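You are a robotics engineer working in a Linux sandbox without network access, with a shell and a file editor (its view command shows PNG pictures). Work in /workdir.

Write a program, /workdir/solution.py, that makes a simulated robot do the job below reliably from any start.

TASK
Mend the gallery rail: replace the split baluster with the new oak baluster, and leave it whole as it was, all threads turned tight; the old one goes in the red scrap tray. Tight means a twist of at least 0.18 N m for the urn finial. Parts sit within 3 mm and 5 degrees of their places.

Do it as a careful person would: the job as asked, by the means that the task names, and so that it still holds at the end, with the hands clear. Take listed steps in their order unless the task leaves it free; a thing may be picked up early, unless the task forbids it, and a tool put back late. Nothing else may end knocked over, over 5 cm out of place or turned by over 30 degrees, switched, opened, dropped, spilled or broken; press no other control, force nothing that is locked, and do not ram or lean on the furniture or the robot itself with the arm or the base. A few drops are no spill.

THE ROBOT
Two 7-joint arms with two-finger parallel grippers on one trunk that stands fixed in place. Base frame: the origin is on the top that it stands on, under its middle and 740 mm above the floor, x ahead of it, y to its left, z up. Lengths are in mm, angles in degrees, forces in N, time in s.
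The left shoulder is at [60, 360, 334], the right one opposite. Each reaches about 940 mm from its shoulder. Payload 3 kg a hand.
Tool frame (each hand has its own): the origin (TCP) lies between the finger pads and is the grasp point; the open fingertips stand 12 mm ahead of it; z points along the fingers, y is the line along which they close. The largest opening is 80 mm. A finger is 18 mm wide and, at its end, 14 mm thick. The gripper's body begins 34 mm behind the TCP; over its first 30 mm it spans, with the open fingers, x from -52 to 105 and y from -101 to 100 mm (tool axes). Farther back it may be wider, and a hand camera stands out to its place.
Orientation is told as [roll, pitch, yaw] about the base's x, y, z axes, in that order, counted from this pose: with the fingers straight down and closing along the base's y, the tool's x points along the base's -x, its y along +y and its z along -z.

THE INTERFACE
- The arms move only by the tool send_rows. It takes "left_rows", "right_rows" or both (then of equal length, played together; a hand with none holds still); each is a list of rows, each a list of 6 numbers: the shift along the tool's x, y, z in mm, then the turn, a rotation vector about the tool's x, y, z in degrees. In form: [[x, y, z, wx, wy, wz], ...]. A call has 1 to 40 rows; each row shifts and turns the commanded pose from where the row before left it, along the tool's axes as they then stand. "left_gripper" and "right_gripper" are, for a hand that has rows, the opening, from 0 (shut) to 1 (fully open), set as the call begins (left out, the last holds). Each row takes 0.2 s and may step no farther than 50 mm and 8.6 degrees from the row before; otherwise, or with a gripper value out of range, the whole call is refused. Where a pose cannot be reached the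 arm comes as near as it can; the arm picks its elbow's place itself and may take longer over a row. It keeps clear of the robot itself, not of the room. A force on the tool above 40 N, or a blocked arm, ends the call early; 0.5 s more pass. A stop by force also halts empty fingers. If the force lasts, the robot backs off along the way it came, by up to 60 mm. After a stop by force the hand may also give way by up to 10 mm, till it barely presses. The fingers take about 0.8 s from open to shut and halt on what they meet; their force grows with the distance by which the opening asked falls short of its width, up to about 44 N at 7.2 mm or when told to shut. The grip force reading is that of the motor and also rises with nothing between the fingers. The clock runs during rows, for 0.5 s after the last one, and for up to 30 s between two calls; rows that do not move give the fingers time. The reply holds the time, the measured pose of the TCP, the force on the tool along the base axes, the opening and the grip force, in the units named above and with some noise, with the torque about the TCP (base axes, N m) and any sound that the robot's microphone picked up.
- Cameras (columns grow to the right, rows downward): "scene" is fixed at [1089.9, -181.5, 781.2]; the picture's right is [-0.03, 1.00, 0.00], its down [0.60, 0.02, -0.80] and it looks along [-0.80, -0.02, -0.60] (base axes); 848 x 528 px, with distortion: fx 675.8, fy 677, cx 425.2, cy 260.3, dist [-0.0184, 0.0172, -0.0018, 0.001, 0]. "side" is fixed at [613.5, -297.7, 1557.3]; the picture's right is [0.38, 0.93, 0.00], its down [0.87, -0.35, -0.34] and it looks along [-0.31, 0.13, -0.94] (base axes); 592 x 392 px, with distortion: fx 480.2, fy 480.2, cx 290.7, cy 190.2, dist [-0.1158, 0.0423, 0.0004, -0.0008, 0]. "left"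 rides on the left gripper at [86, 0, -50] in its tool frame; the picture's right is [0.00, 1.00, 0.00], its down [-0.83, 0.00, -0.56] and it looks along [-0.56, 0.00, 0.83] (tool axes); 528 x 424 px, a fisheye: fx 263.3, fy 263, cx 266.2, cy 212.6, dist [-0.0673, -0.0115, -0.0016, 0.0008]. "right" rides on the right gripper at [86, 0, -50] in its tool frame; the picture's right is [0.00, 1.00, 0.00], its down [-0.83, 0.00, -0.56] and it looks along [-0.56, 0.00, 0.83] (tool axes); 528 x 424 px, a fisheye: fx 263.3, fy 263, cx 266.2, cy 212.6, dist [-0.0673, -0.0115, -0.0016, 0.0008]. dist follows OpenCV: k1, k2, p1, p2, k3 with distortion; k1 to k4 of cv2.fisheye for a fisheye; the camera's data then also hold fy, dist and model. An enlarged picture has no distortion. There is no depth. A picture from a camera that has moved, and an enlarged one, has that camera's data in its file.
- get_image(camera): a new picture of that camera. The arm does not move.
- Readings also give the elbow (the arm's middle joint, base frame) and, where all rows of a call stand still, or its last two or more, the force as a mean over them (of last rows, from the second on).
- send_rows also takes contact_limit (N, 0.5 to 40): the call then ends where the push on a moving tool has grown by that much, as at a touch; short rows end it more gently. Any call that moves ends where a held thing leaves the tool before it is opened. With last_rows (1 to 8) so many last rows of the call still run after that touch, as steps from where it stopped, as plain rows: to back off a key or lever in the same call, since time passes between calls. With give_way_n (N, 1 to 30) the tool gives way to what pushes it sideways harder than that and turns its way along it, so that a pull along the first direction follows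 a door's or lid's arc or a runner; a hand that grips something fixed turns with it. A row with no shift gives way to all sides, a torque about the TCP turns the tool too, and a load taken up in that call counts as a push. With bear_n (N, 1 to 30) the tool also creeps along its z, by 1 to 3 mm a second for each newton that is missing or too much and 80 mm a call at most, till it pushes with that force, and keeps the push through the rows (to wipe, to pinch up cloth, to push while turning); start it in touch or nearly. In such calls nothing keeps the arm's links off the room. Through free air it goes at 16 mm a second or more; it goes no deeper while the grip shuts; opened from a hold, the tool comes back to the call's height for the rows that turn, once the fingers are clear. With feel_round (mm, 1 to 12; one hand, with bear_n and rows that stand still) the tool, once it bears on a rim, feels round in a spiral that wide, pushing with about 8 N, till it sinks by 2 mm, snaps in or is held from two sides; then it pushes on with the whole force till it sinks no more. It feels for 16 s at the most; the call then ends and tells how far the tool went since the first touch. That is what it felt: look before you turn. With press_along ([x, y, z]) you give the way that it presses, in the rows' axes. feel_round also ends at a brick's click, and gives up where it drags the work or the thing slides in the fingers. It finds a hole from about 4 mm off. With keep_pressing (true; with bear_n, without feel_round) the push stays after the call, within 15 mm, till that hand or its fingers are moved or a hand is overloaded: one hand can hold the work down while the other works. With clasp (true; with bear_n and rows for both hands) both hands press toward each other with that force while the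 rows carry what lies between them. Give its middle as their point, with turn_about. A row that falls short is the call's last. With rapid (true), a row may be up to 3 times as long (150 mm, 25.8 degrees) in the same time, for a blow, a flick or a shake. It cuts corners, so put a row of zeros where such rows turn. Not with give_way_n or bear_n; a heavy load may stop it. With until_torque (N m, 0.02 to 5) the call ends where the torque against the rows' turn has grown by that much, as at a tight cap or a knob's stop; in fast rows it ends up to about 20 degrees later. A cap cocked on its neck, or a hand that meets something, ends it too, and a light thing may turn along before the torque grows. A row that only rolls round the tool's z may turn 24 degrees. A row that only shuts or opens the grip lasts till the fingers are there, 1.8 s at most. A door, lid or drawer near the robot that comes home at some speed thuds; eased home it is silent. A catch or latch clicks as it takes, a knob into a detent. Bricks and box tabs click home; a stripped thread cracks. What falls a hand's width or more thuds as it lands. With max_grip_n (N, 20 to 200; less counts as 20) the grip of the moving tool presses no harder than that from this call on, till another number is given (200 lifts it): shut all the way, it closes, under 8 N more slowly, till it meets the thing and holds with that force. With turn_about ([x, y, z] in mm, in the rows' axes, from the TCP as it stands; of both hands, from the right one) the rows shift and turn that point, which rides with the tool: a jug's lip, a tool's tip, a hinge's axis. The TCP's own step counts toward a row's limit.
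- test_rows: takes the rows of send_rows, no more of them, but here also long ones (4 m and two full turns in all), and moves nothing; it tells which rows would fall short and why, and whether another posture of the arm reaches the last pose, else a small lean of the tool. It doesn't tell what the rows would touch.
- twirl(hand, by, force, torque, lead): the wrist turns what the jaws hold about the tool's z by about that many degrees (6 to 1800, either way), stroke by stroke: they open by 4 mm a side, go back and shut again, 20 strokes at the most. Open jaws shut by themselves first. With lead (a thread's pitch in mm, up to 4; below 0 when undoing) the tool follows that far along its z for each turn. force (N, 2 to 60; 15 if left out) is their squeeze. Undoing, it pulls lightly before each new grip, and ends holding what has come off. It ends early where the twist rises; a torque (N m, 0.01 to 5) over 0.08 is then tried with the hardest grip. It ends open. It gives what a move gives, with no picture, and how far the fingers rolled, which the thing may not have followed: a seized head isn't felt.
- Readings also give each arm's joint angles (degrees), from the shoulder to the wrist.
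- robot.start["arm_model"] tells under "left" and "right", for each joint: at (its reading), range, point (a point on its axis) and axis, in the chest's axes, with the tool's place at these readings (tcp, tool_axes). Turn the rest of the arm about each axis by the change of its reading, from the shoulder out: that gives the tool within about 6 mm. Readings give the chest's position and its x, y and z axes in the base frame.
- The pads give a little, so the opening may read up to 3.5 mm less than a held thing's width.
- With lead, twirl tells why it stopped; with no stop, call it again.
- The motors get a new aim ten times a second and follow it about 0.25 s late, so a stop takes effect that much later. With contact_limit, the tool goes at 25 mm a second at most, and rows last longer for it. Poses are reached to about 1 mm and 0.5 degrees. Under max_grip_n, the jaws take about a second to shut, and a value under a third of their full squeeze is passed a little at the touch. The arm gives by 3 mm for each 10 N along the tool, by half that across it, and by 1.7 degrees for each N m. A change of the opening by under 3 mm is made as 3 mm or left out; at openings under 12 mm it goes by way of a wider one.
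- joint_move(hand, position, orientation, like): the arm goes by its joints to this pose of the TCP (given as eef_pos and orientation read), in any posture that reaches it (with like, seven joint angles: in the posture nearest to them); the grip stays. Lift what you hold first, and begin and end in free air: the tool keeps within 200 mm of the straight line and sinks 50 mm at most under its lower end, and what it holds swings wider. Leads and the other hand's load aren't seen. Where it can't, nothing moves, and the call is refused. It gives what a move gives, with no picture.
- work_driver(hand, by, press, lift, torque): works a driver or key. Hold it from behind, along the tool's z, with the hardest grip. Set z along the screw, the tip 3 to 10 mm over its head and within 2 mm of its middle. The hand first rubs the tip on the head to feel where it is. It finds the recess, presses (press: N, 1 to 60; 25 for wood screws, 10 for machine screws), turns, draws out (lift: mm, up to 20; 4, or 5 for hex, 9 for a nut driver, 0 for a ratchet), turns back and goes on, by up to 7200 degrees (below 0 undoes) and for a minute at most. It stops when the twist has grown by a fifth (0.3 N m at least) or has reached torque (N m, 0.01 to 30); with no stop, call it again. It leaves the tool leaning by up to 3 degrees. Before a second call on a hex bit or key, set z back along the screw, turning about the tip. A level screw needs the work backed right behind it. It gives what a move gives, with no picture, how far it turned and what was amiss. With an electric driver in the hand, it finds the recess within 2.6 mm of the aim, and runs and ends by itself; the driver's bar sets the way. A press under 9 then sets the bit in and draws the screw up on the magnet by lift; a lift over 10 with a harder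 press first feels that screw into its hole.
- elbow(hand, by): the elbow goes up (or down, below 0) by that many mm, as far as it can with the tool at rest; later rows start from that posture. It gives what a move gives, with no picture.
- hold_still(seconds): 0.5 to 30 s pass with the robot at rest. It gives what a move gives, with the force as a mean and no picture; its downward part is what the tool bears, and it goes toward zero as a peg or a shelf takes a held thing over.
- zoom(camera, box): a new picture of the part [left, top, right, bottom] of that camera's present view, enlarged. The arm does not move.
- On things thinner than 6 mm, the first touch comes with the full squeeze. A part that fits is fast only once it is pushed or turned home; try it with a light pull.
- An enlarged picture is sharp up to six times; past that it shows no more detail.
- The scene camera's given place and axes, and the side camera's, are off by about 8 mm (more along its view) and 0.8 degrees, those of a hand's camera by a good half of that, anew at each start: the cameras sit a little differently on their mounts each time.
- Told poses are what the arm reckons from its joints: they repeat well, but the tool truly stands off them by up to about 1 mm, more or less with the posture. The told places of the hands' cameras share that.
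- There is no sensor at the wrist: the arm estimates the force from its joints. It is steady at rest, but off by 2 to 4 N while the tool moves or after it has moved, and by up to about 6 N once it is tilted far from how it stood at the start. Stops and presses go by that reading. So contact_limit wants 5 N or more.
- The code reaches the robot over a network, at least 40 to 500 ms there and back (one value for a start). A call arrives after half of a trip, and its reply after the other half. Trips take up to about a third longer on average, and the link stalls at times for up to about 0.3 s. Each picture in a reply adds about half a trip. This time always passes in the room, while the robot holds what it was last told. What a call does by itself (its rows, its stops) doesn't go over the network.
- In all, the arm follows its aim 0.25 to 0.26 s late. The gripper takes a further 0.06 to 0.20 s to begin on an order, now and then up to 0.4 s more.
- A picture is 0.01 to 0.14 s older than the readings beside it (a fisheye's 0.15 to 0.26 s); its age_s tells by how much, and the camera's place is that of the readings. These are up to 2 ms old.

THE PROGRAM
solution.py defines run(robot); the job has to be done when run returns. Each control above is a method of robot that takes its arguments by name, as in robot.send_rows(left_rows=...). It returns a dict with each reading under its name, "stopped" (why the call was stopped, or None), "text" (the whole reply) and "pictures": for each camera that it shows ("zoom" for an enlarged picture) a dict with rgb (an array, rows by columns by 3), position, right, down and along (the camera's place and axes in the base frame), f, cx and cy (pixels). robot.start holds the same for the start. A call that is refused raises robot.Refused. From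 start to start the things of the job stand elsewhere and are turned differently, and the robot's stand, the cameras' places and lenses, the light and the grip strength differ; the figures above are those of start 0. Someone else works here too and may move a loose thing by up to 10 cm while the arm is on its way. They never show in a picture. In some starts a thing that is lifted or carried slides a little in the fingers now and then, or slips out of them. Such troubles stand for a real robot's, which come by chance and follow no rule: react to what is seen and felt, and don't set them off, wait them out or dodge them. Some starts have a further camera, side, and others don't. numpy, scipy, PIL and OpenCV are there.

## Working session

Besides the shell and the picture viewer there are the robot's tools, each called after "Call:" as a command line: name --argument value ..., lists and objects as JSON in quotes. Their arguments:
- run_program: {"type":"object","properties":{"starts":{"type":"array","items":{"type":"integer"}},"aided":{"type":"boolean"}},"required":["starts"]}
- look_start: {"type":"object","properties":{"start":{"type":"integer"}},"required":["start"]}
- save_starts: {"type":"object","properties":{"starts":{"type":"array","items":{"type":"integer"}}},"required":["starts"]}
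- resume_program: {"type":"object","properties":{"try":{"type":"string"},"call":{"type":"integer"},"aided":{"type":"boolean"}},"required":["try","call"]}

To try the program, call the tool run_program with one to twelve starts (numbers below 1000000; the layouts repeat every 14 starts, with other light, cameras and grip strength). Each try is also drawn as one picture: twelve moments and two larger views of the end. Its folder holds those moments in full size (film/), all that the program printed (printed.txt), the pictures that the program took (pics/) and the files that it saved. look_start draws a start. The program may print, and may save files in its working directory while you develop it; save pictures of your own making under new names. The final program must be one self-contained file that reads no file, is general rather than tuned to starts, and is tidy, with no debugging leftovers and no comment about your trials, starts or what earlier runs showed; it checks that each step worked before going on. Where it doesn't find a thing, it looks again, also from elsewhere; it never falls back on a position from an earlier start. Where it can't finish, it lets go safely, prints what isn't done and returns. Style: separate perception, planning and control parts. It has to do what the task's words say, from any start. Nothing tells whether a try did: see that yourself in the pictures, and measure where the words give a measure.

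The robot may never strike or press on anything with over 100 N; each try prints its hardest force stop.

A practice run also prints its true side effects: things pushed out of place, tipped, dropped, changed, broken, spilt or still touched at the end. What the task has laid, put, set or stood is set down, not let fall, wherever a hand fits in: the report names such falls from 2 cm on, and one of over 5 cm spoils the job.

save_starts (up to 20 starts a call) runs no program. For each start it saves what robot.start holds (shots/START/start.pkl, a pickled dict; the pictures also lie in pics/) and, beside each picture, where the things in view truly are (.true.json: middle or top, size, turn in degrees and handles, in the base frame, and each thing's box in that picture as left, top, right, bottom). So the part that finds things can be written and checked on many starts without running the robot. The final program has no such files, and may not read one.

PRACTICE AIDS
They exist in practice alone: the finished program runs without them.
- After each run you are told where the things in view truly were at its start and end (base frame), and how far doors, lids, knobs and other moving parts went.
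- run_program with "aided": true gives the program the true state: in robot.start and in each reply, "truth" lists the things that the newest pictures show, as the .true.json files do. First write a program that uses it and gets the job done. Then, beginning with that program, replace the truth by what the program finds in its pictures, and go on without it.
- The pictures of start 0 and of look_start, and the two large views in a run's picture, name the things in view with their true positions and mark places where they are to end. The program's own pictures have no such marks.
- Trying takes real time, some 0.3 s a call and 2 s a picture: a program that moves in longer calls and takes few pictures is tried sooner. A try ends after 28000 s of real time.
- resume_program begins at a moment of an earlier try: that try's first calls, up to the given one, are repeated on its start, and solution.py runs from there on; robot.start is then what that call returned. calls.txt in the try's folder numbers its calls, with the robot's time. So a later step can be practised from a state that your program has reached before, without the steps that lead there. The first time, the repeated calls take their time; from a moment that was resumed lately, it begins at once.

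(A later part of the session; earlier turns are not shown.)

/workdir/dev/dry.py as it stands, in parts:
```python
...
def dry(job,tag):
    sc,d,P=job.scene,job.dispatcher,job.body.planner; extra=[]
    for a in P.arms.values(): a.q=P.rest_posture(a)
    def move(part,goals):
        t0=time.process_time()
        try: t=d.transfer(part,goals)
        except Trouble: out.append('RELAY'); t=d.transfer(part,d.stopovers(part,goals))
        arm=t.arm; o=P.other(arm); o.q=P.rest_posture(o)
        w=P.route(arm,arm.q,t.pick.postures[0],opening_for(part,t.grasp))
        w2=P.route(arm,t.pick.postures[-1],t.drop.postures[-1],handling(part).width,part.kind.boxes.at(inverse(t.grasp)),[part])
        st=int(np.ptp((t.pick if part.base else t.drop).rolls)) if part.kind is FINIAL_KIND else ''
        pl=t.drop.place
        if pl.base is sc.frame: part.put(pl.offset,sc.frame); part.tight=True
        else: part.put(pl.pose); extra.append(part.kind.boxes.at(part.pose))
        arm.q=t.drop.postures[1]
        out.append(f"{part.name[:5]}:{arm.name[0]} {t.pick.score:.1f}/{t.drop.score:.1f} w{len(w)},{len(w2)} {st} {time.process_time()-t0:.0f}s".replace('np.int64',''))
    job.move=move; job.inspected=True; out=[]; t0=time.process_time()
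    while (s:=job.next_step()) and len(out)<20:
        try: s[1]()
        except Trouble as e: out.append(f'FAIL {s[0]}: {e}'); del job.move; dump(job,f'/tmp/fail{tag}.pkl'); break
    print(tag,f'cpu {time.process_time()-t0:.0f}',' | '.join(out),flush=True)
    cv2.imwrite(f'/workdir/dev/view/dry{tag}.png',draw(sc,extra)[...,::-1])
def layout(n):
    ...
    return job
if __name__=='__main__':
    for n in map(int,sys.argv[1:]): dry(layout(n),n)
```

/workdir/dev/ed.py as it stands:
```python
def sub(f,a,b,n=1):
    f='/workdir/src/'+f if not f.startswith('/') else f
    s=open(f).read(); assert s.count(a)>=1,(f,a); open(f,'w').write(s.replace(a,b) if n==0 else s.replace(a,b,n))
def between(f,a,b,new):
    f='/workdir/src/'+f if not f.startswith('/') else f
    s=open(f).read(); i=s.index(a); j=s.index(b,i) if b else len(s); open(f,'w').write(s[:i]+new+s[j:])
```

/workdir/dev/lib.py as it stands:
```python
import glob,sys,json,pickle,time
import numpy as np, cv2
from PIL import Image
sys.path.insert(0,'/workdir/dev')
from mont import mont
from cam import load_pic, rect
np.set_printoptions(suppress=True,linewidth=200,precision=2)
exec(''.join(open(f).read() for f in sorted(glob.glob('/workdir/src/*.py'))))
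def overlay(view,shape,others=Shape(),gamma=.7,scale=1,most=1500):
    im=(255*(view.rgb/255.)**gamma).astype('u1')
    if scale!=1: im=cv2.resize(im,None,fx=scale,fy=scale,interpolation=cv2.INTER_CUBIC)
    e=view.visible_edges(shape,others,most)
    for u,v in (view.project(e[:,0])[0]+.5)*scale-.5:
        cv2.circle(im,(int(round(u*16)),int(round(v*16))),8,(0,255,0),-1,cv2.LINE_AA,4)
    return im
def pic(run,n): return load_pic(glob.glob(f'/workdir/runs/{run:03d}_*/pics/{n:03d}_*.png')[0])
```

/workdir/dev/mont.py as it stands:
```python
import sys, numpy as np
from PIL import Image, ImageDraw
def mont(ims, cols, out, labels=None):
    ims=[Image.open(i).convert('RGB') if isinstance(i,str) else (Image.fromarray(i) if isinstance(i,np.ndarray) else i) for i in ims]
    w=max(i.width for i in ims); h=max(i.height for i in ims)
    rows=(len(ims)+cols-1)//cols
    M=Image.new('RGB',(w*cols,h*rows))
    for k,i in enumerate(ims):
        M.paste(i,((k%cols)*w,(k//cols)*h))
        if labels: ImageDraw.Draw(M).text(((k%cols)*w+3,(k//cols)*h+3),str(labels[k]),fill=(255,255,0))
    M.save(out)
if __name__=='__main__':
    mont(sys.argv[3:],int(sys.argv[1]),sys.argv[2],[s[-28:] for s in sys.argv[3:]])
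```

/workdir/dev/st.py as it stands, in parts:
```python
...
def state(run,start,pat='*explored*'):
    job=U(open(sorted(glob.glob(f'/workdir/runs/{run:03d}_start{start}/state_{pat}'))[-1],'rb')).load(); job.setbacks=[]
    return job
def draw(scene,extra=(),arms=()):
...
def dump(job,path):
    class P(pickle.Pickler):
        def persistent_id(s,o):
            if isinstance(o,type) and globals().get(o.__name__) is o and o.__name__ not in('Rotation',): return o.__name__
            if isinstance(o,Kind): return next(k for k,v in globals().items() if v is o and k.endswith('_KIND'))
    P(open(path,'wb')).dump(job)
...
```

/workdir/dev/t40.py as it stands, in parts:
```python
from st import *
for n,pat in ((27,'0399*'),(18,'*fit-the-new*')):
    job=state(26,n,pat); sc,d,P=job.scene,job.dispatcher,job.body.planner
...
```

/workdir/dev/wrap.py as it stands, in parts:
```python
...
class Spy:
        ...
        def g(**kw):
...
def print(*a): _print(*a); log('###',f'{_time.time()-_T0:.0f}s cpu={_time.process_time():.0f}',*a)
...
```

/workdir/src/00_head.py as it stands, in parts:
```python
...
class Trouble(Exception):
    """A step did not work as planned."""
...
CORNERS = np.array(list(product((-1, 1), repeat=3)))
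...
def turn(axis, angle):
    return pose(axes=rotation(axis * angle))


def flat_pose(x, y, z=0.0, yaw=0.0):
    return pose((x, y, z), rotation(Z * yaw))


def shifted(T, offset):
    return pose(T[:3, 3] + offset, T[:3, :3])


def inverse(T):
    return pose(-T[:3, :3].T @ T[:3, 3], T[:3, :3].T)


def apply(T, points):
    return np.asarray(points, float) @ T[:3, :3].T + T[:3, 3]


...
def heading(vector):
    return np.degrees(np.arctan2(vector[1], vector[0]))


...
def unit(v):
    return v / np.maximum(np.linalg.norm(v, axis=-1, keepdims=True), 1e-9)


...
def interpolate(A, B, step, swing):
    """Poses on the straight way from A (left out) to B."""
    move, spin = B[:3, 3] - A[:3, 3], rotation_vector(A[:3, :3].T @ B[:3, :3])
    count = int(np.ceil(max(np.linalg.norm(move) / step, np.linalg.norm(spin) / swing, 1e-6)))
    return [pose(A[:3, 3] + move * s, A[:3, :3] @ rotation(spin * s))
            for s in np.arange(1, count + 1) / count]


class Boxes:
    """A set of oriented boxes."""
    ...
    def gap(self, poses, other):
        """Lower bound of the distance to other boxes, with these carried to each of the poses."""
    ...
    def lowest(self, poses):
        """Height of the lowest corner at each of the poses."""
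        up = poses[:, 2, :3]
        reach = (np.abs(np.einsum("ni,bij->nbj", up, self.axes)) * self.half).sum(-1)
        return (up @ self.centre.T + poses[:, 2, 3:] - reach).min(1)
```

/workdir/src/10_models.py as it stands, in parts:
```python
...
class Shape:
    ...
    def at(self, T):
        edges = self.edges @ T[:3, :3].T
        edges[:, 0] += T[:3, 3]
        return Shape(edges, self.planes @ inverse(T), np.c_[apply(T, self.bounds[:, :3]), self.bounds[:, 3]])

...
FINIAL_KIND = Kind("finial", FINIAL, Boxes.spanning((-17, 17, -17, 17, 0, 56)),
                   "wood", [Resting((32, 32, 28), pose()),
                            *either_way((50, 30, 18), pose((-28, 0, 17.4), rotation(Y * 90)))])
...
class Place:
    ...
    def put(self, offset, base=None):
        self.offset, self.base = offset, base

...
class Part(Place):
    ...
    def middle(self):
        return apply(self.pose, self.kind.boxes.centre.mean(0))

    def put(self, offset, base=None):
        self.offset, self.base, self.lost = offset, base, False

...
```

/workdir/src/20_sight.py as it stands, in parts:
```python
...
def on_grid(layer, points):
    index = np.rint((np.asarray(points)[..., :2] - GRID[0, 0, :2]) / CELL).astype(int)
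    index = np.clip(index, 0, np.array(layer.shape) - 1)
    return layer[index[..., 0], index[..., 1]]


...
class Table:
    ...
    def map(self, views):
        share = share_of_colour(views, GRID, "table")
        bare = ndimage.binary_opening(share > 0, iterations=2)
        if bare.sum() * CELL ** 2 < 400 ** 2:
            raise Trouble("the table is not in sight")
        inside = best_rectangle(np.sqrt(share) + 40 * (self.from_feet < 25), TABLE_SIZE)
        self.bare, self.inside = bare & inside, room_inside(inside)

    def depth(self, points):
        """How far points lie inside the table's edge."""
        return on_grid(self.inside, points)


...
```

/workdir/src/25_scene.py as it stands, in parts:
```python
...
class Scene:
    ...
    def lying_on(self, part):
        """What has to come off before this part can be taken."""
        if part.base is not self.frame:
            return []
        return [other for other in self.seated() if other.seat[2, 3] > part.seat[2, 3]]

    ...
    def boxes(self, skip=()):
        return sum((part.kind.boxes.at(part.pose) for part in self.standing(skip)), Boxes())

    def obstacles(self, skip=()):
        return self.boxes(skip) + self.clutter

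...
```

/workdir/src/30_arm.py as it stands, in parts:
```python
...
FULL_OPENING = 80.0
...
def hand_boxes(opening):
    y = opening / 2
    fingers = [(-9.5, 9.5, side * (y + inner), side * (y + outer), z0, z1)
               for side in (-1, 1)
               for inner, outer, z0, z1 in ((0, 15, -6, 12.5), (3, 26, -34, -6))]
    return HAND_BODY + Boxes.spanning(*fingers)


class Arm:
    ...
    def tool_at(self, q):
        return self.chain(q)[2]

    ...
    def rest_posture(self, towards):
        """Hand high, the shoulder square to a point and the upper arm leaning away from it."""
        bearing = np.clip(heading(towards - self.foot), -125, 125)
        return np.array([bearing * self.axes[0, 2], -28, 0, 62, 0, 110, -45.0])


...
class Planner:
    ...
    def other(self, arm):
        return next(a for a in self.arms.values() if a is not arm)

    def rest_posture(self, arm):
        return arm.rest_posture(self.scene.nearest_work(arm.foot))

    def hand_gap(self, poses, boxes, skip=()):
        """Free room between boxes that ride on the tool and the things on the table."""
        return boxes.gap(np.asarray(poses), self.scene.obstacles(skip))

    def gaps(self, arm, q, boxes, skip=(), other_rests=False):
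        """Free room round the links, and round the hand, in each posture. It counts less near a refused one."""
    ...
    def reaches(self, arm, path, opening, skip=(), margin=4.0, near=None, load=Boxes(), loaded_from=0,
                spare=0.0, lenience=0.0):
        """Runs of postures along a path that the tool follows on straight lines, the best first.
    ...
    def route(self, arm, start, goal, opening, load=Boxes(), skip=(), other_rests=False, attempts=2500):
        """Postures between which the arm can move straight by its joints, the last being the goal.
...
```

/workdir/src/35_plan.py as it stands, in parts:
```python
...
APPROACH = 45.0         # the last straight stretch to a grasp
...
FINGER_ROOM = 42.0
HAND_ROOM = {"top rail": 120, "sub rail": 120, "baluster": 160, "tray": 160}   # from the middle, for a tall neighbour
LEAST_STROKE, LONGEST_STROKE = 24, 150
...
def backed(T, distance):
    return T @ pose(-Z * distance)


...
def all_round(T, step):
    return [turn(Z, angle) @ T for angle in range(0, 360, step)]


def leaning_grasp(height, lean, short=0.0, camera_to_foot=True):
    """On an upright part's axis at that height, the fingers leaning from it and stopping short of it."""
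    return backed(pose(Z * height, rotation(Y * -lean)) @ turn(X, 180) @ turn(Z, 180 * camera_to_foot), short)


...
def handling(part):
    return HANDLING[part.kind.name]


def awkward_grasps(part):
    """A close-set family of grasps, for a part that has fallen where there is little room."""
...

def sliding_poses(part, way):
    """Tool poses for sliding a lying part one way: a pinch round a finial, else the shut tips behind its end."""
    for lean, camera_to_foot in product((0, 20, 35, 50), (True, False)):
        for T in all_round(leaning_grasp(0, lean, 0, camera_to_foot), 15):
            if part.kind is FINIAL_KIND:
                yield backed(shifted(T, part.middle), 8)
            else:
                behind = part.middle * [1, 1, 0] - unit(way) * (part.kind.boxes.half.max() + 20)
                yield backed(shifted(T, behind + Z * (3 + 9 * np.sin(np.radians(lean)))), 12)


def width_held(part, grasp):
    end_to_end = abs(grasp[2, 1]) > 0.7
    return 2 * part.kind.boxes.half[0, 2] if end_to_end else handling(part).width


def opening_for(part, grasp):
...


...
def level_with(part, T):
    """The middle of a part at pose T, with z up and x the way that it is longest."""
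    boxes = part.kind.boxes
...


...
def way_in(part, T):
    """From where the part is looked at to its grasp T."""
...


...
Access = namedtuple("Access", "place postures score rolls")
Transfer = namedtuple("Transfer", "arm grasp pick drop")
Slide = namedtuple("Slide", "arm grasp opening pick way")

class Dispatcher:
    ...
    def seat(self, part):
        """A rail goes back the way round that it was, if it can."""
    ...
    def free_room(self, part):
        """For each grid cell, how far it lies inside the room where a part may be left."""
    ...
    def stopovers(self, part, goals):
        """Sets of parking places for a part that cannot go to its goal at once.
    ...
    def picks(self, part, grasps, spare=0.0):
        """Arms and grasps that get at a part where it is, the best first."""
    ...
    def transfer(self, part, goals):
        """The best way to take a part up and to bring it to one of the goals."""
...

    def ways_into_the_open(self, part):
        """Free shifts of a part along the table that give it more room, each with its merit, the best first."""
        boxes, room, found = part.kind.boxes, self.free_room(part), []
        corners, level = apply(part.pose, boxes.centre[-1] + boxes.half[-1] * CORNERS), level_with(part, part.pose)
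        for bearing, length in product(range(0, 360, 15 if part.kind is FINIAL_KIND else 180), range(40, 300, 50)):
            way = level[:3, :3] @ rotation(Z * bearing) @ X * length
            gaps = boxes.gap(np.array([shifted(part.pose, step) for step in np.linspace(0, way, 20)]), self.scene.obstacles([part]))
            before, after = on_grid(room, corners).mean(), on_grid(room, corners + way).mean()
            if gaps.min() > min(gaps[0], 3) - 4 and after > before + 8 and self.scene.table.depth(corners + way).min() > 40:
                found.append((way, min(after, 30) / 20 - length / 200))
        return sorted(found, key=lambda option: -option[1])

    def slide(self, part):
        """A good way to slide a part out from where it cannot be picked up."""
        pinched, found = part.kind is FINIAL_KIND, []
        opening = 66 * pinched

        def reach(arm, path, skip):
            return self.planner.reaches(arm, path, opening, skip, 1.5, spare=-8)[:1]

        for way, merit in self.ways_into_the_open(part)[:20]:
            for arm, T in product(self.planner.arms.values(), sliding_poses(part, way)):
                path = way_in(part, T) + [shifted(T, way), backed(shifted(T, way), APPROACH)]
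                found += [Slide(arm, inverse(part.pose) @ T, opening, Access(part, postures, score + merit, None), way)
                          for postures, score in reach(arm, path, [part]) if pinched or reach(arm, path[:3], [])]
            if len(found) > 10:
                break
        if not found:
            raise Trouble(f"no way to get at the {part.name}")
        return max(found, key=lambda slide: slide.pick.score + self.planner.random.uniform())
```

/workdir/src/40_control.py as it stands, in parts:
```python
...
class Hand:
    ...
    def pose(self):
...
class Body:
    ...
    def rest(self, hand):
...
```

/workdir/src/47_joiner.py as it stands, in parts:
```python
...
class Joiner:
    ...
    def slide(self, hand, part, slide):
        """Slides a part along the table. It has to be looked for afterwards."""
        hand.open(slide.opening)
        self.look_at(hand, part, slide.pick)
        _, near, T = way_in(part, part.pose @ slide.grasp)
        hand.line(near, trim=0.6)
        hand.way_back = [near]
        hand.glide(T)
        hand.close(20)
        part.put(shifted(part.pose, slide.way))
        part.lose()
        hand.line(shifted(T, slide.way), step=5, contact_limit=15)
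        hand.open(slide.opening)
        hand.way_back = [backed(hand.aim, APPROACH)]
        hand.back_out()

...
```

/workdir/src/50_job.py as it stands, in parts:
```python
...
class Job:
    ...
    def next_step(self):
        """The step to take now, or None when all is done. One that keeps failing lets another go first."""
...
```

```bash
cd /workdir/dev; sed -i "s#glob.glob('/workdir/src/\*.py')#glob.glob(__import__('os').environ.get('SRC','/workdir/src')+'/*.py')#" lib.py; cat > dry2.py <<'E'
from st import *
def plen(arm,way):
    qs=np.concatenate([np.linspace(a,b,12) for a,b in zip(way,way[1:])]); p=arm.tool_at(qs)[:,:3,3]
    return np.linalg.norm(np.diff(p,axis=0),axis=1).sum()
def dry(job,tag):
    sc,d,P=job.scene,job.dispatcher,job.body.planner; extra=[]; tot={}; low=[]
    for a in P.arms.values(): a.q=P.rest_posture(a); a.trails=deque(maxlen=12); a.refused=np.zeros((0,7))
    def move(part,goals):
        try: t=d.transfer(part,goals)
        except Trouble:
            out.append('RELAY'); t=None
            for s in filter(None,d.stopovers(part,goals)):
                with suppress(Trouble): t=d.transfer(part,s); break
            if t is None: raise Trouble('stuck')
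        arm=t.arm; o=P.other(arm); o.q=P.rest_posture(o)
        w2=P.route(arm,t.pick.postures[-1],t.drop.postures[-1],handling(part).width,part.kind.boxes.at(inverse(t.grasp)),[part]+sc.lying_on(part))
        L=plen(arm,[t.pick.postures[-1]]+w2); tot[part.kind.name[-4:]]=tot.get(part.kind.name[-4:],0)+L
        room=min(P.gaps(arm,a.postures,hand_boxes(opening_for(part,t.grasp)),[part]+sc.lying_on(part),True)[0].min() for a in (t.pick,t.drop))
        st='/%d'%np.ptp((t.pick if part.base else t.drop).rolls) if part.kind is FINIAL_KIND else ''
        pl=t.drop.place; at=''
        if pl.base is sc.frame: part.put(pl.offset,sc.frame); part.tight=True
        else:
            part.put(pl.pose); extra.append(part.kind.boxes.at(part.pose))
            if part.kind is FINIAL_KIND: at='(%d,%d)'%tuple(part.middle[:2])
        arm.q=t.drop.postures[1]
        out.append(f"{part.name[:3]}{arm.name[0].upper()}{L:.0f}{at}r{room:.0f}{st}")
    job.move=move; job.inspected=True; out=[]; t0=time.process_time()
    while (s:=job.next_step()) and len(out)<20:
        try: s[1]()
        except Trouble as e: out.append(f'FAIL {s[0]}: {e}'); del job.move; dump(job,f'/tmp/fail{tag}.pkl'); break
    print('L%d'%tag,f'cpu {time.process_time()-t0:.0f}',{k:int(v) for k,v in tot.items()},' '.join(out),flush=True)
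    cv2.imwrite(f'/workdir/dev/view/dry{tag}.png',draw(sc,extra)[...,::-1])
if __name__=='__main__':
    for n in map(int,sys.argv[1:]):
        job=state(30 if n<7 else 31,28+n); job.scout.views=[]; dry(job,n)
E
export OMP_NUM_THREADS=1 PYTHONPATH=.:$PYTHONPATH; (SRC=/tmp/src_bak7 python3 dry2.py $(seq 0 13) > /tmp/d_old.txt 2>&1 &) ; python3 dry2.py $(seq 0 13) > /tmp/d_new.txt 2>&1; cat /tmp/d_old.txt /tmp/d_new.txt
```

```text
Still running in the background as job /tmp/bash_jobs.1000/192213a80d78 (pid 13154).
```

```bash
cd /workdir/dev; cat > /tmp/e.py <<'E'
from ed import *
between('35_plan.py','def sliding_poses(part, way):','def width_held(','''def slide_holds(part):
    """Points by which to slide a lying part, each with a direction. A finial is pinched, the others are pushed."""
    level, (_, width, length) = level_with(part, part.pose), np.sort(part.kind.boxes.half.max(0))
    if part.kind is FINIAL_KIND:
        holds = [(Z * 0, bearing) for bearing in range(0, 180, 15)]
    else:
        holds = ([(-X * length, bearing) for bearing in (-30, 0, 30)]
                 + [(X * along - Y * width, 90) for along in (5 - length, 0, length - 5)])
    return [(apply(T, point), (T @ turn(Z, bearing))[:3, 0])
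            for T in (level, level @ turn(Z, 180)) for point, bearing in holds]


def sliding_course(part, point, way):
    """The poses that a lying part goes through while one of its points moves; it swings about the opposite one."""
    lever = 2 * (point - part.middle)
    swing = np.clip(np.degrees(np.cross(lever, way)[2] / (lever @ lever + 1)), -45, 45)
    return np.array([pose(point + way * share) @ turn(Z, swing * share) @ pose(-point) @ part.pose
                     for share in np.linspace(0, 1, 20)])


def sliding_poses(part, point, way):
    """Tool poses from which to slide a part by that point: the fingers round a finial, else the shut tips behind it."""
    leaning = [T for lean, side in product((0, 12, 24, 36, 50), (True, False))
               for T in all_round(leaning_grasp(0, lean, 0, side), 15)]
    if part.kind is FINIAL_KIND:
        return np.array([backed(shifted(T, point), 8) for T in leaning])
    return np.array([backed(shifted(T, point * [1, 1, 0] - unit(way) * behind + Z * (3 + 9 * abs(T[2, 0]))), 12)
                     for T in leaning for behind in (12, 17, 23)])


''')
between('35_plan.py','    def ways_into_the_open(self, part):',None,'''    def ways_into_the_open(self, part):
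        """Free slides that give a part more room, the best first: the point that moves, its way, and the merit."""
        boxes, room, found = part.kind.boxes, np.minimum(self.free_room(part), 30), []
        for (point, direction), length in product(slide_holds(part), (30, 60, 100, 150, 220)):
            course = sliding_course(part, point, direction * length)
            gaps = boxes.gap(course, self.scene.obstacles([part]))
            before, after = (apply(T, boxes.centre[-1] + boxes.half[-1] * CORNERS) for T in course[[0, -1]])
            gain = on_grid(room, after).mean() - on_grid(room, before).mean()
            if gaps.min() > min(gaps[0], 3) - 4 and gain > 5 and self.scene.table.depth(after).min() > 40:
                found.append((point, direction * length, gain / 20 - length / 200))
        return sorted(found, key=lambda option: -option[2])

    def slide(self, part):
        """A good way to slide a part out from where it cannot be picked up."""
        planner, pinched, found = self.planner, part.kind is FINIAL_KIND, []
        opening = 66 * pinched
        boxes = hand_boxes(opening)
        for point, way, merit in self.ways_into_the_open(part)[:40]:
            poses = sliding_poses(part, point, way)
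            free = poses[(boxes.lowest(poses) > 0.5) & (planner.hand_gap(poses, boxes, [part] * pinched) > 1.5)]
            for arm, T in product(planner.arms.values(), planner.random.permutation(free)[:40]):
                path = way_in(part, T) + [shifted(T, way), backed(shifted(T, way), APPROACH)]
                for postures, score in planner.reaches(arm, path, opening, [part], 1.5, spare=-8)[:1]:
                    pick = Access(part, postures, score + merit, None)
                    found.append(Slide(arm, inverse(part.pose) @ T, opening, pick, way, sliding_course(part, point, way)[-1]))
            if len(found) > 10:
                break
        if not found:
            raise Trouble(f"no way to get at the {part.name}")
        return max(found, key=lambda slide: slide.pick.score + planner.random.uniform())
''')
sub('35_plan.py','"arm grasp opening pick way"','"arm grasp opening pick way outcome"')
sub('47_joiner.py','part.put(shifted(part.pose, slide.way))','part.put(slide.outcome)')
E
PYTHONPATH=. python3 /tmp/e.py; cat /tmp/d_old.txt; echo; cat /tmp/d_new.txt
```

```text
L0 cpu 114 {'nial': 1682, 'rail': 1593, 'ster': 804} finL442(250,-260)r27/222 finL410(470,310)r110/258 topR409r25 subR397r30 splL324r46 newR480r49 subR380r30 topR408r25 finL424r31/282 finL407r95/252
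L1 cpu 117 {'nial': 1537, 'rail': 1854, 'ster': 626} finL426(260,-240)r31/126 finR326(200,80)r34/300 topR481r30 subR456r24 splL313r63 newL314r60 subR457r24 topR461r30 finL526r28/126 finR260r34/300
L2 cpu 151 {'nial': 2586, 'rail': 2062, 'ster': 550} finL286(350,-80)r43/300 finR1044(-80,180)r50/300 topR472r83 subR458r73 splL297r60 newL254r80 subR442r71 topR691r29 finL253r38/288 finR1003r38/282
L3 cpu 82 {'nial': 1185, 'rail': 1845, 'ster': 637} finL294(310,-100)r27/36 finR290(380,-40)r45/300 topR467r54 subR455r50 splL375r60 newL262r69 subR457r48 topR467r55 finL314r27/36 finR288r46/300
L4 cpu 81 {'nial': 1533, 'rail': 1649, 'ster': 509} finL269(260,-260)r26/42 finL503(630,140)r91/276 topR428r44 subR395r50 splL284r63 newR225r80 subR404r53 topR422r47 finL267r26/42 finL494r102/270
L5 cpu 103 {'nial': 1194, 'rail': 2507, 'ster': 535} finL334(270,-180)r29/120 finR265(100,170)r36/300 topL594r43 subL711r46 splL322r63 newR213r69 subL605r51 topL597r36 finL336r35/120 finR259r35/300
L6 cpu 117 {'nial': 1598, 'rail': 1650, 'ster': 607} finL392(260,-200)r27/120 finL411(630,210)r110/276 topR418r39 subR408r33 splL315r63 newL293r80 subR408r33 topR416r39 finL381r26/120 finL414r110/258
L7 cpu 99 {'nial': 1818, 'rail': 1284, 'ster': 710} finL275(150,-220)r32/300 finL574(400,580)r95/300 topR331r49 subR313r55 splL521r63 newR189r80 subR310r55 topR330r49 finL409r32/300 finL560r104/300
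L8 cpu 107 {'nial': 2127, 'rail': 1136, 'ster': 917} finL813(430,450)r65/300 finR264(390,-90)r46/300 topR292r53 subR267r57 splL609r56 newR309r80 subR262r57 topR316r54 finL784r64/288 finR267r47/300
L9 cpu 88 {'nial': 1745, 'rail': 1918, 'ster': 563} finL425(260,-230)r34/60 finL437(480,310)r110/210 topR487r37 subR467r38 splL325r63 newL238r65 subR479r38 topR485r37 finL442r33/60 finL441r110/228
L10 cpu 91 {'nial': 1775, 'rail': 1862, 'ster': 523} finL442(250,-250)r32/60 finL502(630,150)r89/252 topR472r29 subR460r28 splL307r63 newR216r80 subR447r28 topR483r29 finL331r33/60 finL500r95/216

L0 cpu 129 {'nial': 1284, 'rail': 1471, 'ster': 634} finL388(250,-260)r27/222 finL242(200,70)r32/258 topR379r59 subR364r63 splL329r45 newL306r45 subR357r63 topR372r59 finL417r33/276 finL237r32/276
L1 cpu 111 {'nial': 1763, 'rail': 1742, 'ster': 552} finL495(260,-240)r27/126 finL405(470,310)r110/258 topR460r36 subR441r41 splL314r63 newR239r80 subR416r41 topR424r36 finL470r33/126 finL393r99/246
L2 cpu 136 {'nial': 1664, 'rail': 1823, 'ster': 550} finL261(350,-80)r42/300 finL497(350,450)r57/168 topR464r74 subR453r73 splL299r60 newL252r80 subR443r45 topR463r76 finL254r41/258 finL653r48/192
L3 cpu 104 {'nial': 1206, 'rail': 1436, 'ster': 607} finL290(310,-100)r26/36 finR305(380,-40)r45/300 topL358r45 subL366r55 splL358r60 newL249r80 subL351r54 topL360r47 finL314r27/36 finR297r45/300
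L4 cpu 91 {'nial': 1377, 'rail': 1500, 'ster': 514} finL268(260,-260)r26/42 finL420(520,280)r95/276 topR385r41 subR363r52 splL289r63 newR226r80 subR369r63 topR384r50 finL266r26/42 finL424r90/246
L5 cpu 90 {'nial': 1213, 'rail': 2306, 'ster': 533} finL283(270,-180)r28/120 finR296(100,170)r36/300 topL580r43 subL571r33 splL322r63 newR211r69 subL572r31 topL584r43 finL354r29/120 finR280r36/300
L6 cpu 143 {'nial': 1651, 'rail': 1364, 'ster': 602} finL345(260,-200)r33/120 finL426(630,210)r110/282 topR347r41 subR336r45 splL341r63 newL262r80 subR336r45 topR346r41 finL471r26/120 finL409r110/294
L7 cpu 97 {'nial': 1159, 'rail': 1254, 'ster': 507} finL241(150,-220)r32/300 finR326(290,-70)r35/300 topR324r49 subR305r55 splL318r63 newR189r80 subR304r55 topR321r49 finL238r29/300 finR354r35/300
L8 cpu 127 {'nial': 2157, 'rail': 1134, 'ster': 621} finL826(430,450)r65/300 finR259(390,-90)r46/300 topR290r53 subR274r57 splL364r60 newR257r80 subR285r57 topR286r54 finL804r64/300 finR269r45/300
L9 cpu 104 {'nial': 1639, 'rail': 1824, 'ster': 562} finL456(260,-230)r26/60 finL416(480,310)r110/168 topR467r37 subR461r38 splL324r63 newL239r65 subR451r38 topR446r37 finL346r34/60 finL422r110/204
```

```bash
cd /workdir/dev; cat > /tmp/mc2.py <<'E'
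from st import *
rng=np.random.default_rng(int(sys.argv[2])); what=sys.argv[1]
runs=[(30,s) for s in range(28,35)]+[(31,s) for s in (35,36,38,39,40,41)]+[(35,s) for s in range(44,49)]
tally={}
for trial in range(int(sys.argv[3])):
    run,start=runs[rng.integers(len(runs))]
    pat={'finial':'*take-off-the-finial*','baluster':'*fit-the-new*','rail':'*fit-the-top-rail*'}[what]
    j=state(run,start,pat); sc=j.scene; P=j.body.planner; d=j.dispatcher
    for a in P.arms.values(): a.q=P.rest_posture(a)
    part={'finial':[f for f in sc.finials if f.base is sc.frame][:1],'baluster':[sc.new],'rail':[sc.top_rail]}[what][0]
    F=sc.frame.pose; front=np.sign(apply(inverse(F),part.middle if what!='finial' else sc.new.middle)[1])
    while True:
        xy=apply(F,(rng.normal(50 if what=='baluster' else 0,90 if what!='finial' else 160),front*(40+abs(rng.normal(0,55))),0))[:2]; rest=part.kind.restings[-1]
        T=flat_pose(*xy,0,rng.uniform(0,360))@rest.pose; part.put(T)
        pts=apply(T,part.kind.boxes.centre[-1]+part.kind.boxes.half[-1]*CORNERS)
        if part.kind.boxes.gap(T[None],sc.obstacles([part]))[0]>0 and sc.table.depth(pts).min()>10 and np.linalg.norm(pts[:,:2],axis=1).min()>58 and min(np.linalg.norm(pts-a.foot,axis=1).min() for a in P.arms.values())>100: break
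    t0=time.process_time(); plain=handling(part).grasps+handling(part).spare_grasps; L=inverse(F); story=[]
    def where(): return '(%d,%d,%d°)'%(*apply(L,part.middle)[:2],(heading(L[:3,:3]@level_with(part,part.pose)[:3,0])+90)%180-90)
    w0=where()
    for n in range(6):
        r='plain' if d.picks(part,plain) else 'awkward' if d.picks(part,plain+awkward_grasps(part),-8) else 'NONE'
        if r!='NONE': break
        try: g=d.slide(part)
        except Trouble: story.append('ways %d'%len(d.ways_into_the_open(part))); break
        part.put(g.outcome); story.append(g.arm.name[0]+'%d'%np.linalg.norm(g.way)+where())
    r=r if not story else ('slid' if r!='NONE' else 'NONE')
    tally[r]=tally.get(r,0)+1
    if story: print(r,start,w0,' '.join(story),'%.0fs'%(time.process_time()-t0),flush=True)
print(what,tally)
E
export OMP_NUM_THREADS=1 PYTHONPATH=.:$PYTHONPATH; sleep 240; tail -n 3 /tmp/d_old.txt; tail -n 4 /tmp/d_new.txt; (python3 /tmp/mc2.py baluster 1 50 > /tmp/mc_b.txt 2>&1 &) ; (python3 /tmp/mc2.py rail 1 30 > /tmp/mc_r.txt 2>&1 &); sleep 320; cat /tmp/mc_b.txt /tmp/mc_r.txt
```

```text
L10 cpu 91 {'nial': 1775, 'rail': 1862, 'ster': 523} finL442(250,-250)r32/60 finL502(630,150)r89/252 topR472r29 subR460r28 splL307r63 newR216r80 subR447r28 topR483r29 finL331r33/60 finL500r95/216
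L11 cpu 127 {'nial': 1129, 'rail': 1778, 'ster': 617} finL308(340,-120)r26/300 finR275(380,-40)r45/300 topR466r52 subR437r60 splL312r60 newL305r80 subR434r49 topR442r54 finL271r26/300 finR275r46/300
L12 cpu 122 {'nial': 2619, 'rail': 1376, 'ster': 632} finL959(370,570)r53/252 finR261(340,-70)r46/300 topR353r28 subR338r26 splL342r63 newL290r80 subR338r31 topR347r28 finL1139r37/168 finR260r47/300
L8 cpu 127 {'nial': 2157, 'rail': 1134, 'ster': 621} finL826(430,450)r65/300 finR259(390,-90)r46/300 topR290r53 subR274r57 splL364r60 newR257r80 subR285r57 topR286r54 finL804r64/300 finR269r45/300
L9 cpu 104 {'nial': 1639, 'rail': 1824, 'ster': 562} finL456(260,-230)r26/60 finL416(480,310)r110/168 topR467r37 subR461r38 splL324r63 newL239r65 subR451r38 topR446r37 finL346r34/60 finL422r110/204
L10 cpu 101 {'nial': 1465, 'rail': 1914, 'ster': 516} finL373(250,-250)r34/60 finL348(440,280)r100/252 topR508r53 subR498r51 splL300r63 newR217r80 subR450r51 topR458r56 finL399r27/60 finL346r93/252
L11 cpu 176 {'nial': 957, 'rail': 2188, 'ster': 636} finL256(330,-180)r26/300 finR232(70,170)r28/300 topR505r45 subR493r59 splL335r60 newL301r80 subR676r60 topR516r50 finL231r26/270 finR237r40/294
NONE 36 (69,-51,-4°) ways 17 3s
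NONE 38 (-50,-60,-9°) l59(-102,-67,-21°) ways 14 9s
NONE 31 (40,-64,-2°) ways 10 2s
NONE 41 (90,-65,20°) ways 15 4s
NONE 31 (13,-55,2°) ways 16 3s
NONE 32 (10,-51,-3°) ways 22 4s
NONE 36 (73,-117,83°) ways 3 1s
slid 34 (-12,-80,-2°) l29(-14,-95,-15°) 4s
slid 41 (-10,-116,8°) l30(-40,-121,8°) 11s
slid 29 (135,-56,-5°) l150(12,-84,-35°) 5s
NONE 30 (-31,-61,-10°) ways 14 2s
NONE 29 (-45,-71,23°) ways 14 3s
slid 36 (-93,-70,-5°) l99(-193,-61,-5°) 4s
slid 28 (119,-105,-11°) r60(165,-130,0°) 4s
NONE 28 (32,-76,-3°) l59(-18,-89,-15°) ways 10 5s
slid 35 (128,-59,9°) l60(180,-66,21°) l30(159,-82,15°) r150(54,-152,-14°) 22s
NONE 44 (114,-62,-11°) ways 14 2s
slid 40 (64,-101,21°) r60(8,-123,21°) 5s
baluster {'NONE': 11, 'plain': 28, 'awkward': 4, 'slid': 7}
NONE 38 (95,163,-2°) ways 3 10s
NONE 44 (-4,-68,-2°) r29(-34,-66,-2°) r29(-64,-65,-2°) r29(-90,-71,-4°) ways 0 12s
NONE 34 (-102,82,11°) ways 0 1s
NONE 35 (86,189,0°) ways 0 8s
NONE 34 (-144,139,18°) ways 0 1s
NONE 29 (29,175,6°) ways 0 9s
slid 39 (-46,-91,4°) r150(-196,-103,4°) 6s
NONE 46 (42,113,5°) ways 4 2s
NONE 35 (-53,98,11°) r29(-83,92,11°) ways 0 5s
NONE 48 (-21,156,12°) r60(-80,143,12°) ways 0 17s
NONE 33 (75,90,-10°) ways 0 1s
NONE 38 (103,123,-4°) ways 2 1s
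NONE 41 (42,84,2°) r60(39,114,11°) ways 8 5s
NONE 36 (-61,119,0°) ways 0 0s
NONE 41 (70,116,11°) ways 7 3s
NONE 33 (81,106,-16°) ways 0 0s
NONE 35 (-169,111,39°) ways 0 0s
NONE 35 (63,189,2°) ways 8 9s
NONE 44 (-27,-74,-1°) r29(-57,-73,-1°) ways 0 3s
NONE 34 (19,137,3°) r30(-10,135,3°) ways 0 12s
NONE 48 (-72,131,18°) ways 0 0s
NONE 31 (-30,-73,3°) r60(21,-85,7°) r30(51,-81,7°) ways 0 8s
NONE 30 (32,-98,-8°) l30(2,-94,-8°) r100(-95,-78,-8°) ways 0 7s
NONE 36 (-82,165,-4°) ways 0 7s
slid 39 (25,-110,0°) l30(26,-125,4°) 2s
NONE 34 (21,64,1°) r29(-4,71,3°) r100(-91,90,10°) ways 0 7s
rail {'plain': 2, 'NONE': 24, 'slid': 2, 'awkward': 2}
```

```bash
cd /workdir/dev; tail -n 1 /tmp/d_old.txt; tail -n 2 /tmp/d_new.txt; cat > /tmp/a.py <<'E'
from st import *
import collections
for run,start,x,y,yaw in ((30,31,40,-64,-2),(30,29,-45,-71,23),(31,41,90,-65,20),(31,36,73,-117,83)):
    j=state(run,start,'*fit-the-new*'); sc=j.scene; P=j.body.planner; d=j.dispatcher; part=sc.new
    for a in P.arms.values(): a.q=P.rest_posture(a)
    F=sc.frame.pose; part.put(F@flat_pose(x,y,0,yaw)@part.kind.restings[0].pose); L=inverse(F); b=hand_boxes(0); print(start,x,y,yaw)
    for point,way,merit in d.ways_into_the_open(part)[:8]:
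        poses=sliding_poses(part,point,way); lo=b.lowest(poses)>.5; g=P.hand_gap(poses,b); free=poses[lo&(g>1.5)]
        hg=[P.hand_gap(np.concatenate([interpolate(p,q,45,15) for p,q in zip(path,path[1:])]),b,[part]).min() for T in free for path in [way_in(part,T)+[shifted(T,way),backed(shifted(T,way),APPROACH)]]]
        print('  ',apply(L,point)[:2].round(),(L[:3,:3]@way)[:2].round(),'%.1f'%merit,'low ok',lo.sum(),'best gap %.1f'%g[lo].max(),'free',len(free),'path ok',int((np.array(hg)>1.5).sum()))
E
export OMP_NUM_THREADS=1 PYTHONPATH=.:$PYTHONPATH; python3 /tmp/a.py
```

```text
L13 cpu 105 {'nial': 1675, 'rail': 1804, 'ster': 570} finL434(260,-230)r32/72 finL423(630,150)r110/216 topR443r45 subR447r49 splL299r63 newL271r80 subR454r49 topR461r45 finL398r31/72 finL421r110/222
L12 cpu 112 {'nial': 1295, 'rail': 1390, 'ster': 627} finL371(390,-60)r35/300 finR249(310,-50)r31/300 topR367r28 subR338r27 splL342r63 newL286r80 subR338r27 topR347r28 finL427r35/246 finR249r31/300
L13 cpu 91 {'nial': 1635, 'rail': 1701, 'ster': 522} finL425(260,-230)r27/72 finL402(500,300)r110/216 topR440r30 subR436r35 splL299r63 newR223r80 subR409r35 topR417r30 finL403r32/72 finL406r110/240
31 40 -64 -2
   [ 40. -53.] [ -1. -30.] 0.9 low ok 576 best gap -2.6 free 0 path ok 0
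   [106. -55.] [ -2. -60.] 0.7 low ok 576 best gap -3.4 free 0 path ok 0
   [106. -55.] [ -1. -30.] 0.7 low ok 576 best gap -3.4 free 0 path ok 0
   [-31. -62.] [ 187. -117.] 0.6 low ok 576 best gap 2.1 free 1 path ok 0
   [-31. -62.] [127. -79.] 0.3 low ok 576 best gap 2.1 free 1 path ok 0
   [111. -66.] [-26. -14.] 0.2 low ok 576 best gap 4.4 free 4 path ok 0
   [-26. -51.] [ -1. -30.] 0.1 low ok 576 best gap -4.9 free 0 path ok 0
   [111. -66.] [-53. -28.] 0.1 low ok 576 best gap 4.4 free 4 path ok 0
29 -45 -71 23
   [-49. -61.] [ 39. -92.] 2.1 low ok 576 best gap -2.1 free 0 path ok 0
   [ 11. -35.] [  59. -138.] 1.8 low ok 576 best gap -20.4 free 0 path ok 0
   [-49. -61.] [ 23. -55.] 1.7 low ok 576 best gap -2.1 free 0 path ok 0
   [ 11. -35.] [ 39. -92.] 1.3 low ok 576 best gap -20.4 free 0 path ok 0
   [ 11. -35.] [ 23. -55.] 1.1 low ok 576 best gap -20.4 free 0 path ok 0
   [-49. -61.] [ 12. -28.] 1.1 low ok 576 best gap -2.1 free 0 path ok 0
   [ 20. -43.] [-18. -24.] 0.7 low ok 576 best gap -9.1 free 0 path ok 0
   [ 20. -43.] [-36. -48.] 0.7 low ok 576 best gap -9.1 free 0 path ok 0
41 90 -65 20
   [148. -32.] [  51. -141.] 1.8 low ok 576 best gap -20.1 free 0 path ok 0
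   [148. -32.] [ 34. -94.] 1.4 low ok 576 best gap -20.1 free 0 path ok 0
   [157. -41.] [-141.  -51.] 1.2 low ok 576 best gap -10.5 free 0 path ok 0
   [ 86. -55.] [ 34. -94.] 1.2 low ok 576 best gap -4.6 free 0 path ok 0
   [157. -41.] [-64. -77.] 1.1 low ok 576 best gap -15.6 free 0 path ok 0
   [148. -32.] [ 21. -56.] 1.0 low ok 576 best gap -20.1 free 0 path ok 0
   [ 86. -55.] [ 21. -56.] 0.9 low ok 576 best gap -4.6 free 0 path ok 0
   [157. -41.] [-39. -46.] 0.8 low ok 576 best gap -15.6 free 0 path ok 0
36 73 -117 83
   [ 70. -50.] [149. -18.] 0.9 low ok 576 best gap -0.6 free 0 path ok 0
   [ 70. -50.] [218. -27.] 0.9 low ok 576 best gap -0.6 free 0 path ok 0
```

```bash
cd /workdir/dev; cat > /tmp/bf.py <<'E'
from st import *
j=state(30,29,'*fit-the-new*'); sc=j.scene; P=j.body.planner; part=sc.new; F=sc.frame.pose; L=inverse(F)
print('tray',apply(L,sc.tray.middle).round(),'seat',part.seat[:3,3],'new',apply(L,part.middle).round())
sc.clutter=Boxes(); rng=np.random.default_rng(0)
def fam(hs,leans,rolls,yaws=(0,)):
    G=[]
    for h,lean,side,short,roll,yaw in product(hs,leans,(True,False),(6,10),rolls,yaws):
        G.append(turn(Z,roll)@pose(Z*h)@turn(X,yaw)@pose(-Z*h)@leaning_grasp(h,lean,short,side))
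    return np.array(G)
T0=part.kind.restings[0].pose
up=[r for r in range(0,360,90) if (T0@turn(Z,r)@leaning_grasp(50,90,6))[2,2]<-.9][0]
fams={'now':fam((20,54,68,123),range(30,151,15),(up,)),
 'heights':fam((5,20,37,54,68,80,92,105,123,137),range(30,151,15),(up,)),
 'dense':fam(range(5,140,6),range(40,141,10),(up,)),
 'rolls':fam((5,20,37,54,68,80,92,105,123,137),range(30,151,15),(up-18,up,up+18)),
 'yaws':fam((5,20,37,54,68,80,92,105,123,137),range(30,151,15),(up,),(-25,0,25))}
b=hand_boxes(29)
for k,G in fams.items(): fams[k]=G[b.lowest(T0@G)>.5]; print(k,len(fams[k]))
obst=sc.obstacles([part]); res=[]
while len(res)<150:
    x,y,yaw=rng.normal(50,90),-(40+abs(rng.normal(0,55))),rng.uniform(0,360); T=F@flat_pose(x,y,0,yaw)@T0
    if part.kind.boxes.gap(T[None],obst)[0]<0: continue
    r=[b.gap(T@G,obst).max()>2 for G in fams.values()]; res.append(r)
    if not r[0]: print('%d,%d,%d:%s'%(x,y,(yaw+90)%180-90,''.join('.x'[int(v)] for v in r[1:])),end='  ')
print(); print(np.mean(res,0))
E
export OMP_NUM_THREADS=1 PYTHONPATH=.:$PYTHONPATH; python3 /tmp/bf.py
```

```text
tray [333.   1.  16.] seat [56.  0. 19.] new [ 215. -131.   13.]
now 72
heights 180
dense 644
rolls 180
yaws 540
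167,-92,15:xxxx  -63,-74,0:....  -15,-69,14:....  140,-73,0:.x.x  84,-71,5:....  125,-104,-12:xxxx  49,-70,25:...x  -82,-106,-4:...x  -70,-93,1:....  53,-80,-8:xxxx  60,-98,-8:xxxx  -18,-84,7:...x  -70,-90,-5:...x  135,-69,11:xxxx  -30,-104,2:...x  160,-56,0:xxxx  80,-81,-24:x.xx  0,-57,-10:....  18,-81,10:....  93,-70,22:...x  -117,-99,-12:xxxx  -132,-69,-4:....  156,-59,-4:xxxx  -16,-102,4:.x.x  97,-80,-8:...x  113,-96,-2:xxxx  59,-80,-27:xxxx  96,-62,5:....  250,-42,87:xxxx  73,-76,12:x.xx  
[0.8  0.89 0.89 0.89 0.95]
```

```bash
cd /workdir/dev; cat > /tmp/e.py <<'E'
from ed import *
between('35_plan.py','def slide_holds(part):','def width_held(','''# A way to slide a lying part: tool poses and an opening, the point of it that they move, and the directions in which
Hold = namedtuple("Hold", "poses opening point directions")


def sliding_holds(part):
    """Pinches anywhere along a lying part and, unless it would roll away, pushes with the shut tips."""
    level, (_, width, length) = level_with(part, part.pose), np.sort(part.kind.boxes.half.max(0))
    leaning = [T for lean, side in product((0, 12, 24, 36, 50), (True, False))
               for T in all_round(leaning_grasp(0, lean, 0, side), 15)]
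    places = [0] if part.kind is FINIAL_KIND else np.linspace(5 - length, length - 5, 11)
    for along, wider in product(places, (0, 10)):
        yield Hold(np.array([backed(level @ pose(X * along) @ T, 8) for T in leaning]),
                   min(handling(part).width + handling(part).play + wider, FULL_OPENING),
                   part.middle, [T[:3, 0] for T in all_round(level, 15)])
    if part.kind is FINIAL_KIND:
        return
    pushes = [(-X * length, 0)] + [(X * along - Y * width, 90) for along in places[::5]]
    for side, (point, bearing) in product((level, level @ turn(Z, 180)), pushes):
        touch = pose(apply(side, point) * [1, 1, 0], (side @ turn(Z, bearing))[:3, :3])
        yield Hold(np.array([backed(touch @ pose((-behind, 0, 3 + 9 * abs(T[2, 0]))) @ T, 12)
                             for T, behind in product(leaning, (12, 17, 23))]), 0, apply(side, point), [touch[:3, 0]])


def sliding_course(part, point, way):
    """The poses that a lying part goes through while one of its points moves; it swings about the opposite one."""
    lever = 2 * (point - part.middle)
    swing = np.clip(np.degrees(np.cross(lever, way)[2] / (lever @ lever + 1)), -45, 45)
    return np.array([pose(point + way * share) @ turn(Z, swing * share) @ pose(-point) @ part.pose
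                     for share in np.linspace(0, 1, 20)])


''')
between('35_plan.py','    def ways_into_the_open(self, part):',None,'''    def ways_into_the_open(self, part, hold):
        """Free slides by a hold that give a part more room: each as its merit, its way and the pose that it ends in."""
        boxes, room, obstacles = part.kind.boxes, np.minimum(self.free_room(part), 30), self.scene.obstacles([part])
        for direction, length in product(hold.directions, (30, 60, 100, 150, 220)):
            course = sliding_course(part, hold.point, direction * length)
            gaps = boxes.gap(course, obstacles)
            before, after = (apply(T, boxes.centre[-1] + boxes.half[-1] * CORNERS) for T in course[[0, -1]])
            gain = on_grid(room, after).mean() - on_grid(room, before).mean()
            if gaps.min() > min(gaps[0], 3) - 4 and gain > 5 and self.scene.table.depth(after).min() > 40:
                yield gain / 20 - length / 200 + self.planner.random.uniform(), direction * length, course[-1]

    def slide(self, part):
        """A good way to slide a part out from where it cannot be picked up."""
        planner, options, found = self.planner, [], []
        for hold in sliding_holds(part):
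            boxes = hand_boxes(hold.opening)
            free = hold.poses[(boxes.lowest(hold.poses) > 0.5) & (planner.hand_gap(hold.poses, boxes) > 1.5)]
            if len(free):
                options += [(*way, free, hold.opening) for way in self.ways_into_the_open(part, hold)]
        for merit, way, outcome, free, opening in sorted(options, key=lambda option: -option[0])[:200]:
            for arm, T in product(planner.arms.values(), planner.random.permutation(free)[:10]):
                path = way_in(part, T) + [shifted(T, way), backed(shifted(T, way), APPROACH)]
                found += [Slide(arm, inverse(part.pose) @ T, opening, Access(part, postures, score + merit, None), way, outcome)
                          for postures, score in planner.reaches(arm, path, opening, [part], 1.5, spare=-8)[:1]]
            if len(found) > 10:
                break
        if not found:
            raise Trouble(f"no way to get at the {part.name}")
        return max(found, key=lambda slide: slide.pick.score)
''')
E
PYTHONPATH=. python3 /tmp/e.py; sed -i "s/story.append('ways %d'%len(d.ways_into_the_open(part)))/story.append('stuck')/; s/g.arm.name\[0\]+'%d'%np.linalg.norm(g.way)/g.arm.name[0]+'%d:%d'%(g.opening,np.linalg.norm(g.way))/" /tmp/mc2.py; export OMP_NUM_THREADS=1 PYTHONPATH=.:$PYTHONPATH; (python3 /tmp/mc2.py baluster 1 50 > /tmp/mc_b.txt 2>&1 &) ; (python3 /tmp/mc2.py finial 1 40 > /tmp/mc_f.txt 2>&1 &); sleep 420; cat /tmp/mc_b.txt /tmp/mc_f.txt
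```

```text
NONE 36 (69,-51,-4°) stuck 3s
NONE 38 (-50,-60,-9°) stuck 3s
NONE 31 (40,-64,-2°) stuck 3s
slid 41 (90,-65,20°) r41:100(167,-129,20°) 5s
NONE 31 (13,-55,2°) stuck 2s
NONE 32 (10,-51,-3°) stuck 2s
slid 36 (73,-117,83°) r41:30(103,-113,83°) 5s
slid 34 (-12,-80,-2°) r31:29(-14,-110,-2°) l41:150(135,-116,-2°) 10s
slid 41 (-10,-116,8°) r41:29(-40,-113,8°) 17s
slid 29 (135,-56,-5°) r41:100(152,-155,-5°) 9s
NONE 30 (-31,-61,-10°) stuck 3s
NONE 29 (-45,-71,23°) stuck 22s
slid 36 (-93,-70,-5°) l0:99(-193,-61,-5°) 7s
slid 28 (119,-105,-11°) r41:30(135,-130,-11°) 9s
slid 28 (32,-76,-3°) r31:60(13,-133,-3°) 5s
slid 35 (128,-59,9°) r0:30(157,-54,9°) l41:60(152,-114,9°) 12s
NONE 44 (114,-62,-11°) stuck 3s
slid 40 (64,-101,21°) r31:60(5,-108,21°) 9s
baluster {'NONE': 8, 'plain': 28, 'awkward': 4, 'slid': 10}
NONE 44 (17,-107,-75°) stuck 1s
NONE 45 (5,-67,24°) r66:29(35,-70,24°) stuck 2s
NONE 32 (142,-57,10°) stuck 1s
NONE 38 (-80,-88,77°) stuck 13s
NONE 41 (-71,-82,53°) stuck 13s
NONE 44 (-20,-76,14°) stuck 1s
slid 38 (-17,-77,42°) l66:29(-39,-98,42°) 3s
slid 44 (-160,-108,-6°) r66:150(-299,-53,-6°) 3s
slid 31 (-64,-55,2°) r66:149(-207,-100,2°) 3s
NONE 33 (-135,-57,13°) stuck 9s
NONE 34 (-179,-100,41°) stuck 29s
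slid 44 (-168,-89,32°) r66:150(-302,-20,32°) 3s
NONE 48 (0,-89,-27°) l66:29(29,-95,-27°) stuck 4s
NONE 34 (-149,-197,-89°) stuck 6s
NONE 28 (-248,-49,-20°) stuck 47s
slid 36 (298,-93,52°) l66:60(290,-152,52°) l56:30(320,-148,52°) 7s
slid 38 (-46,-81,49°) l66:30(-52,-110,49°) l66:30(-82,-113,49°) 7s
slid 35 (-106,-68,22°) r66:60(-143,-116,22°) 4s
finial {'plain': 15, 'awkward': 7, 'NONE': 11, 'slid': 7}
```

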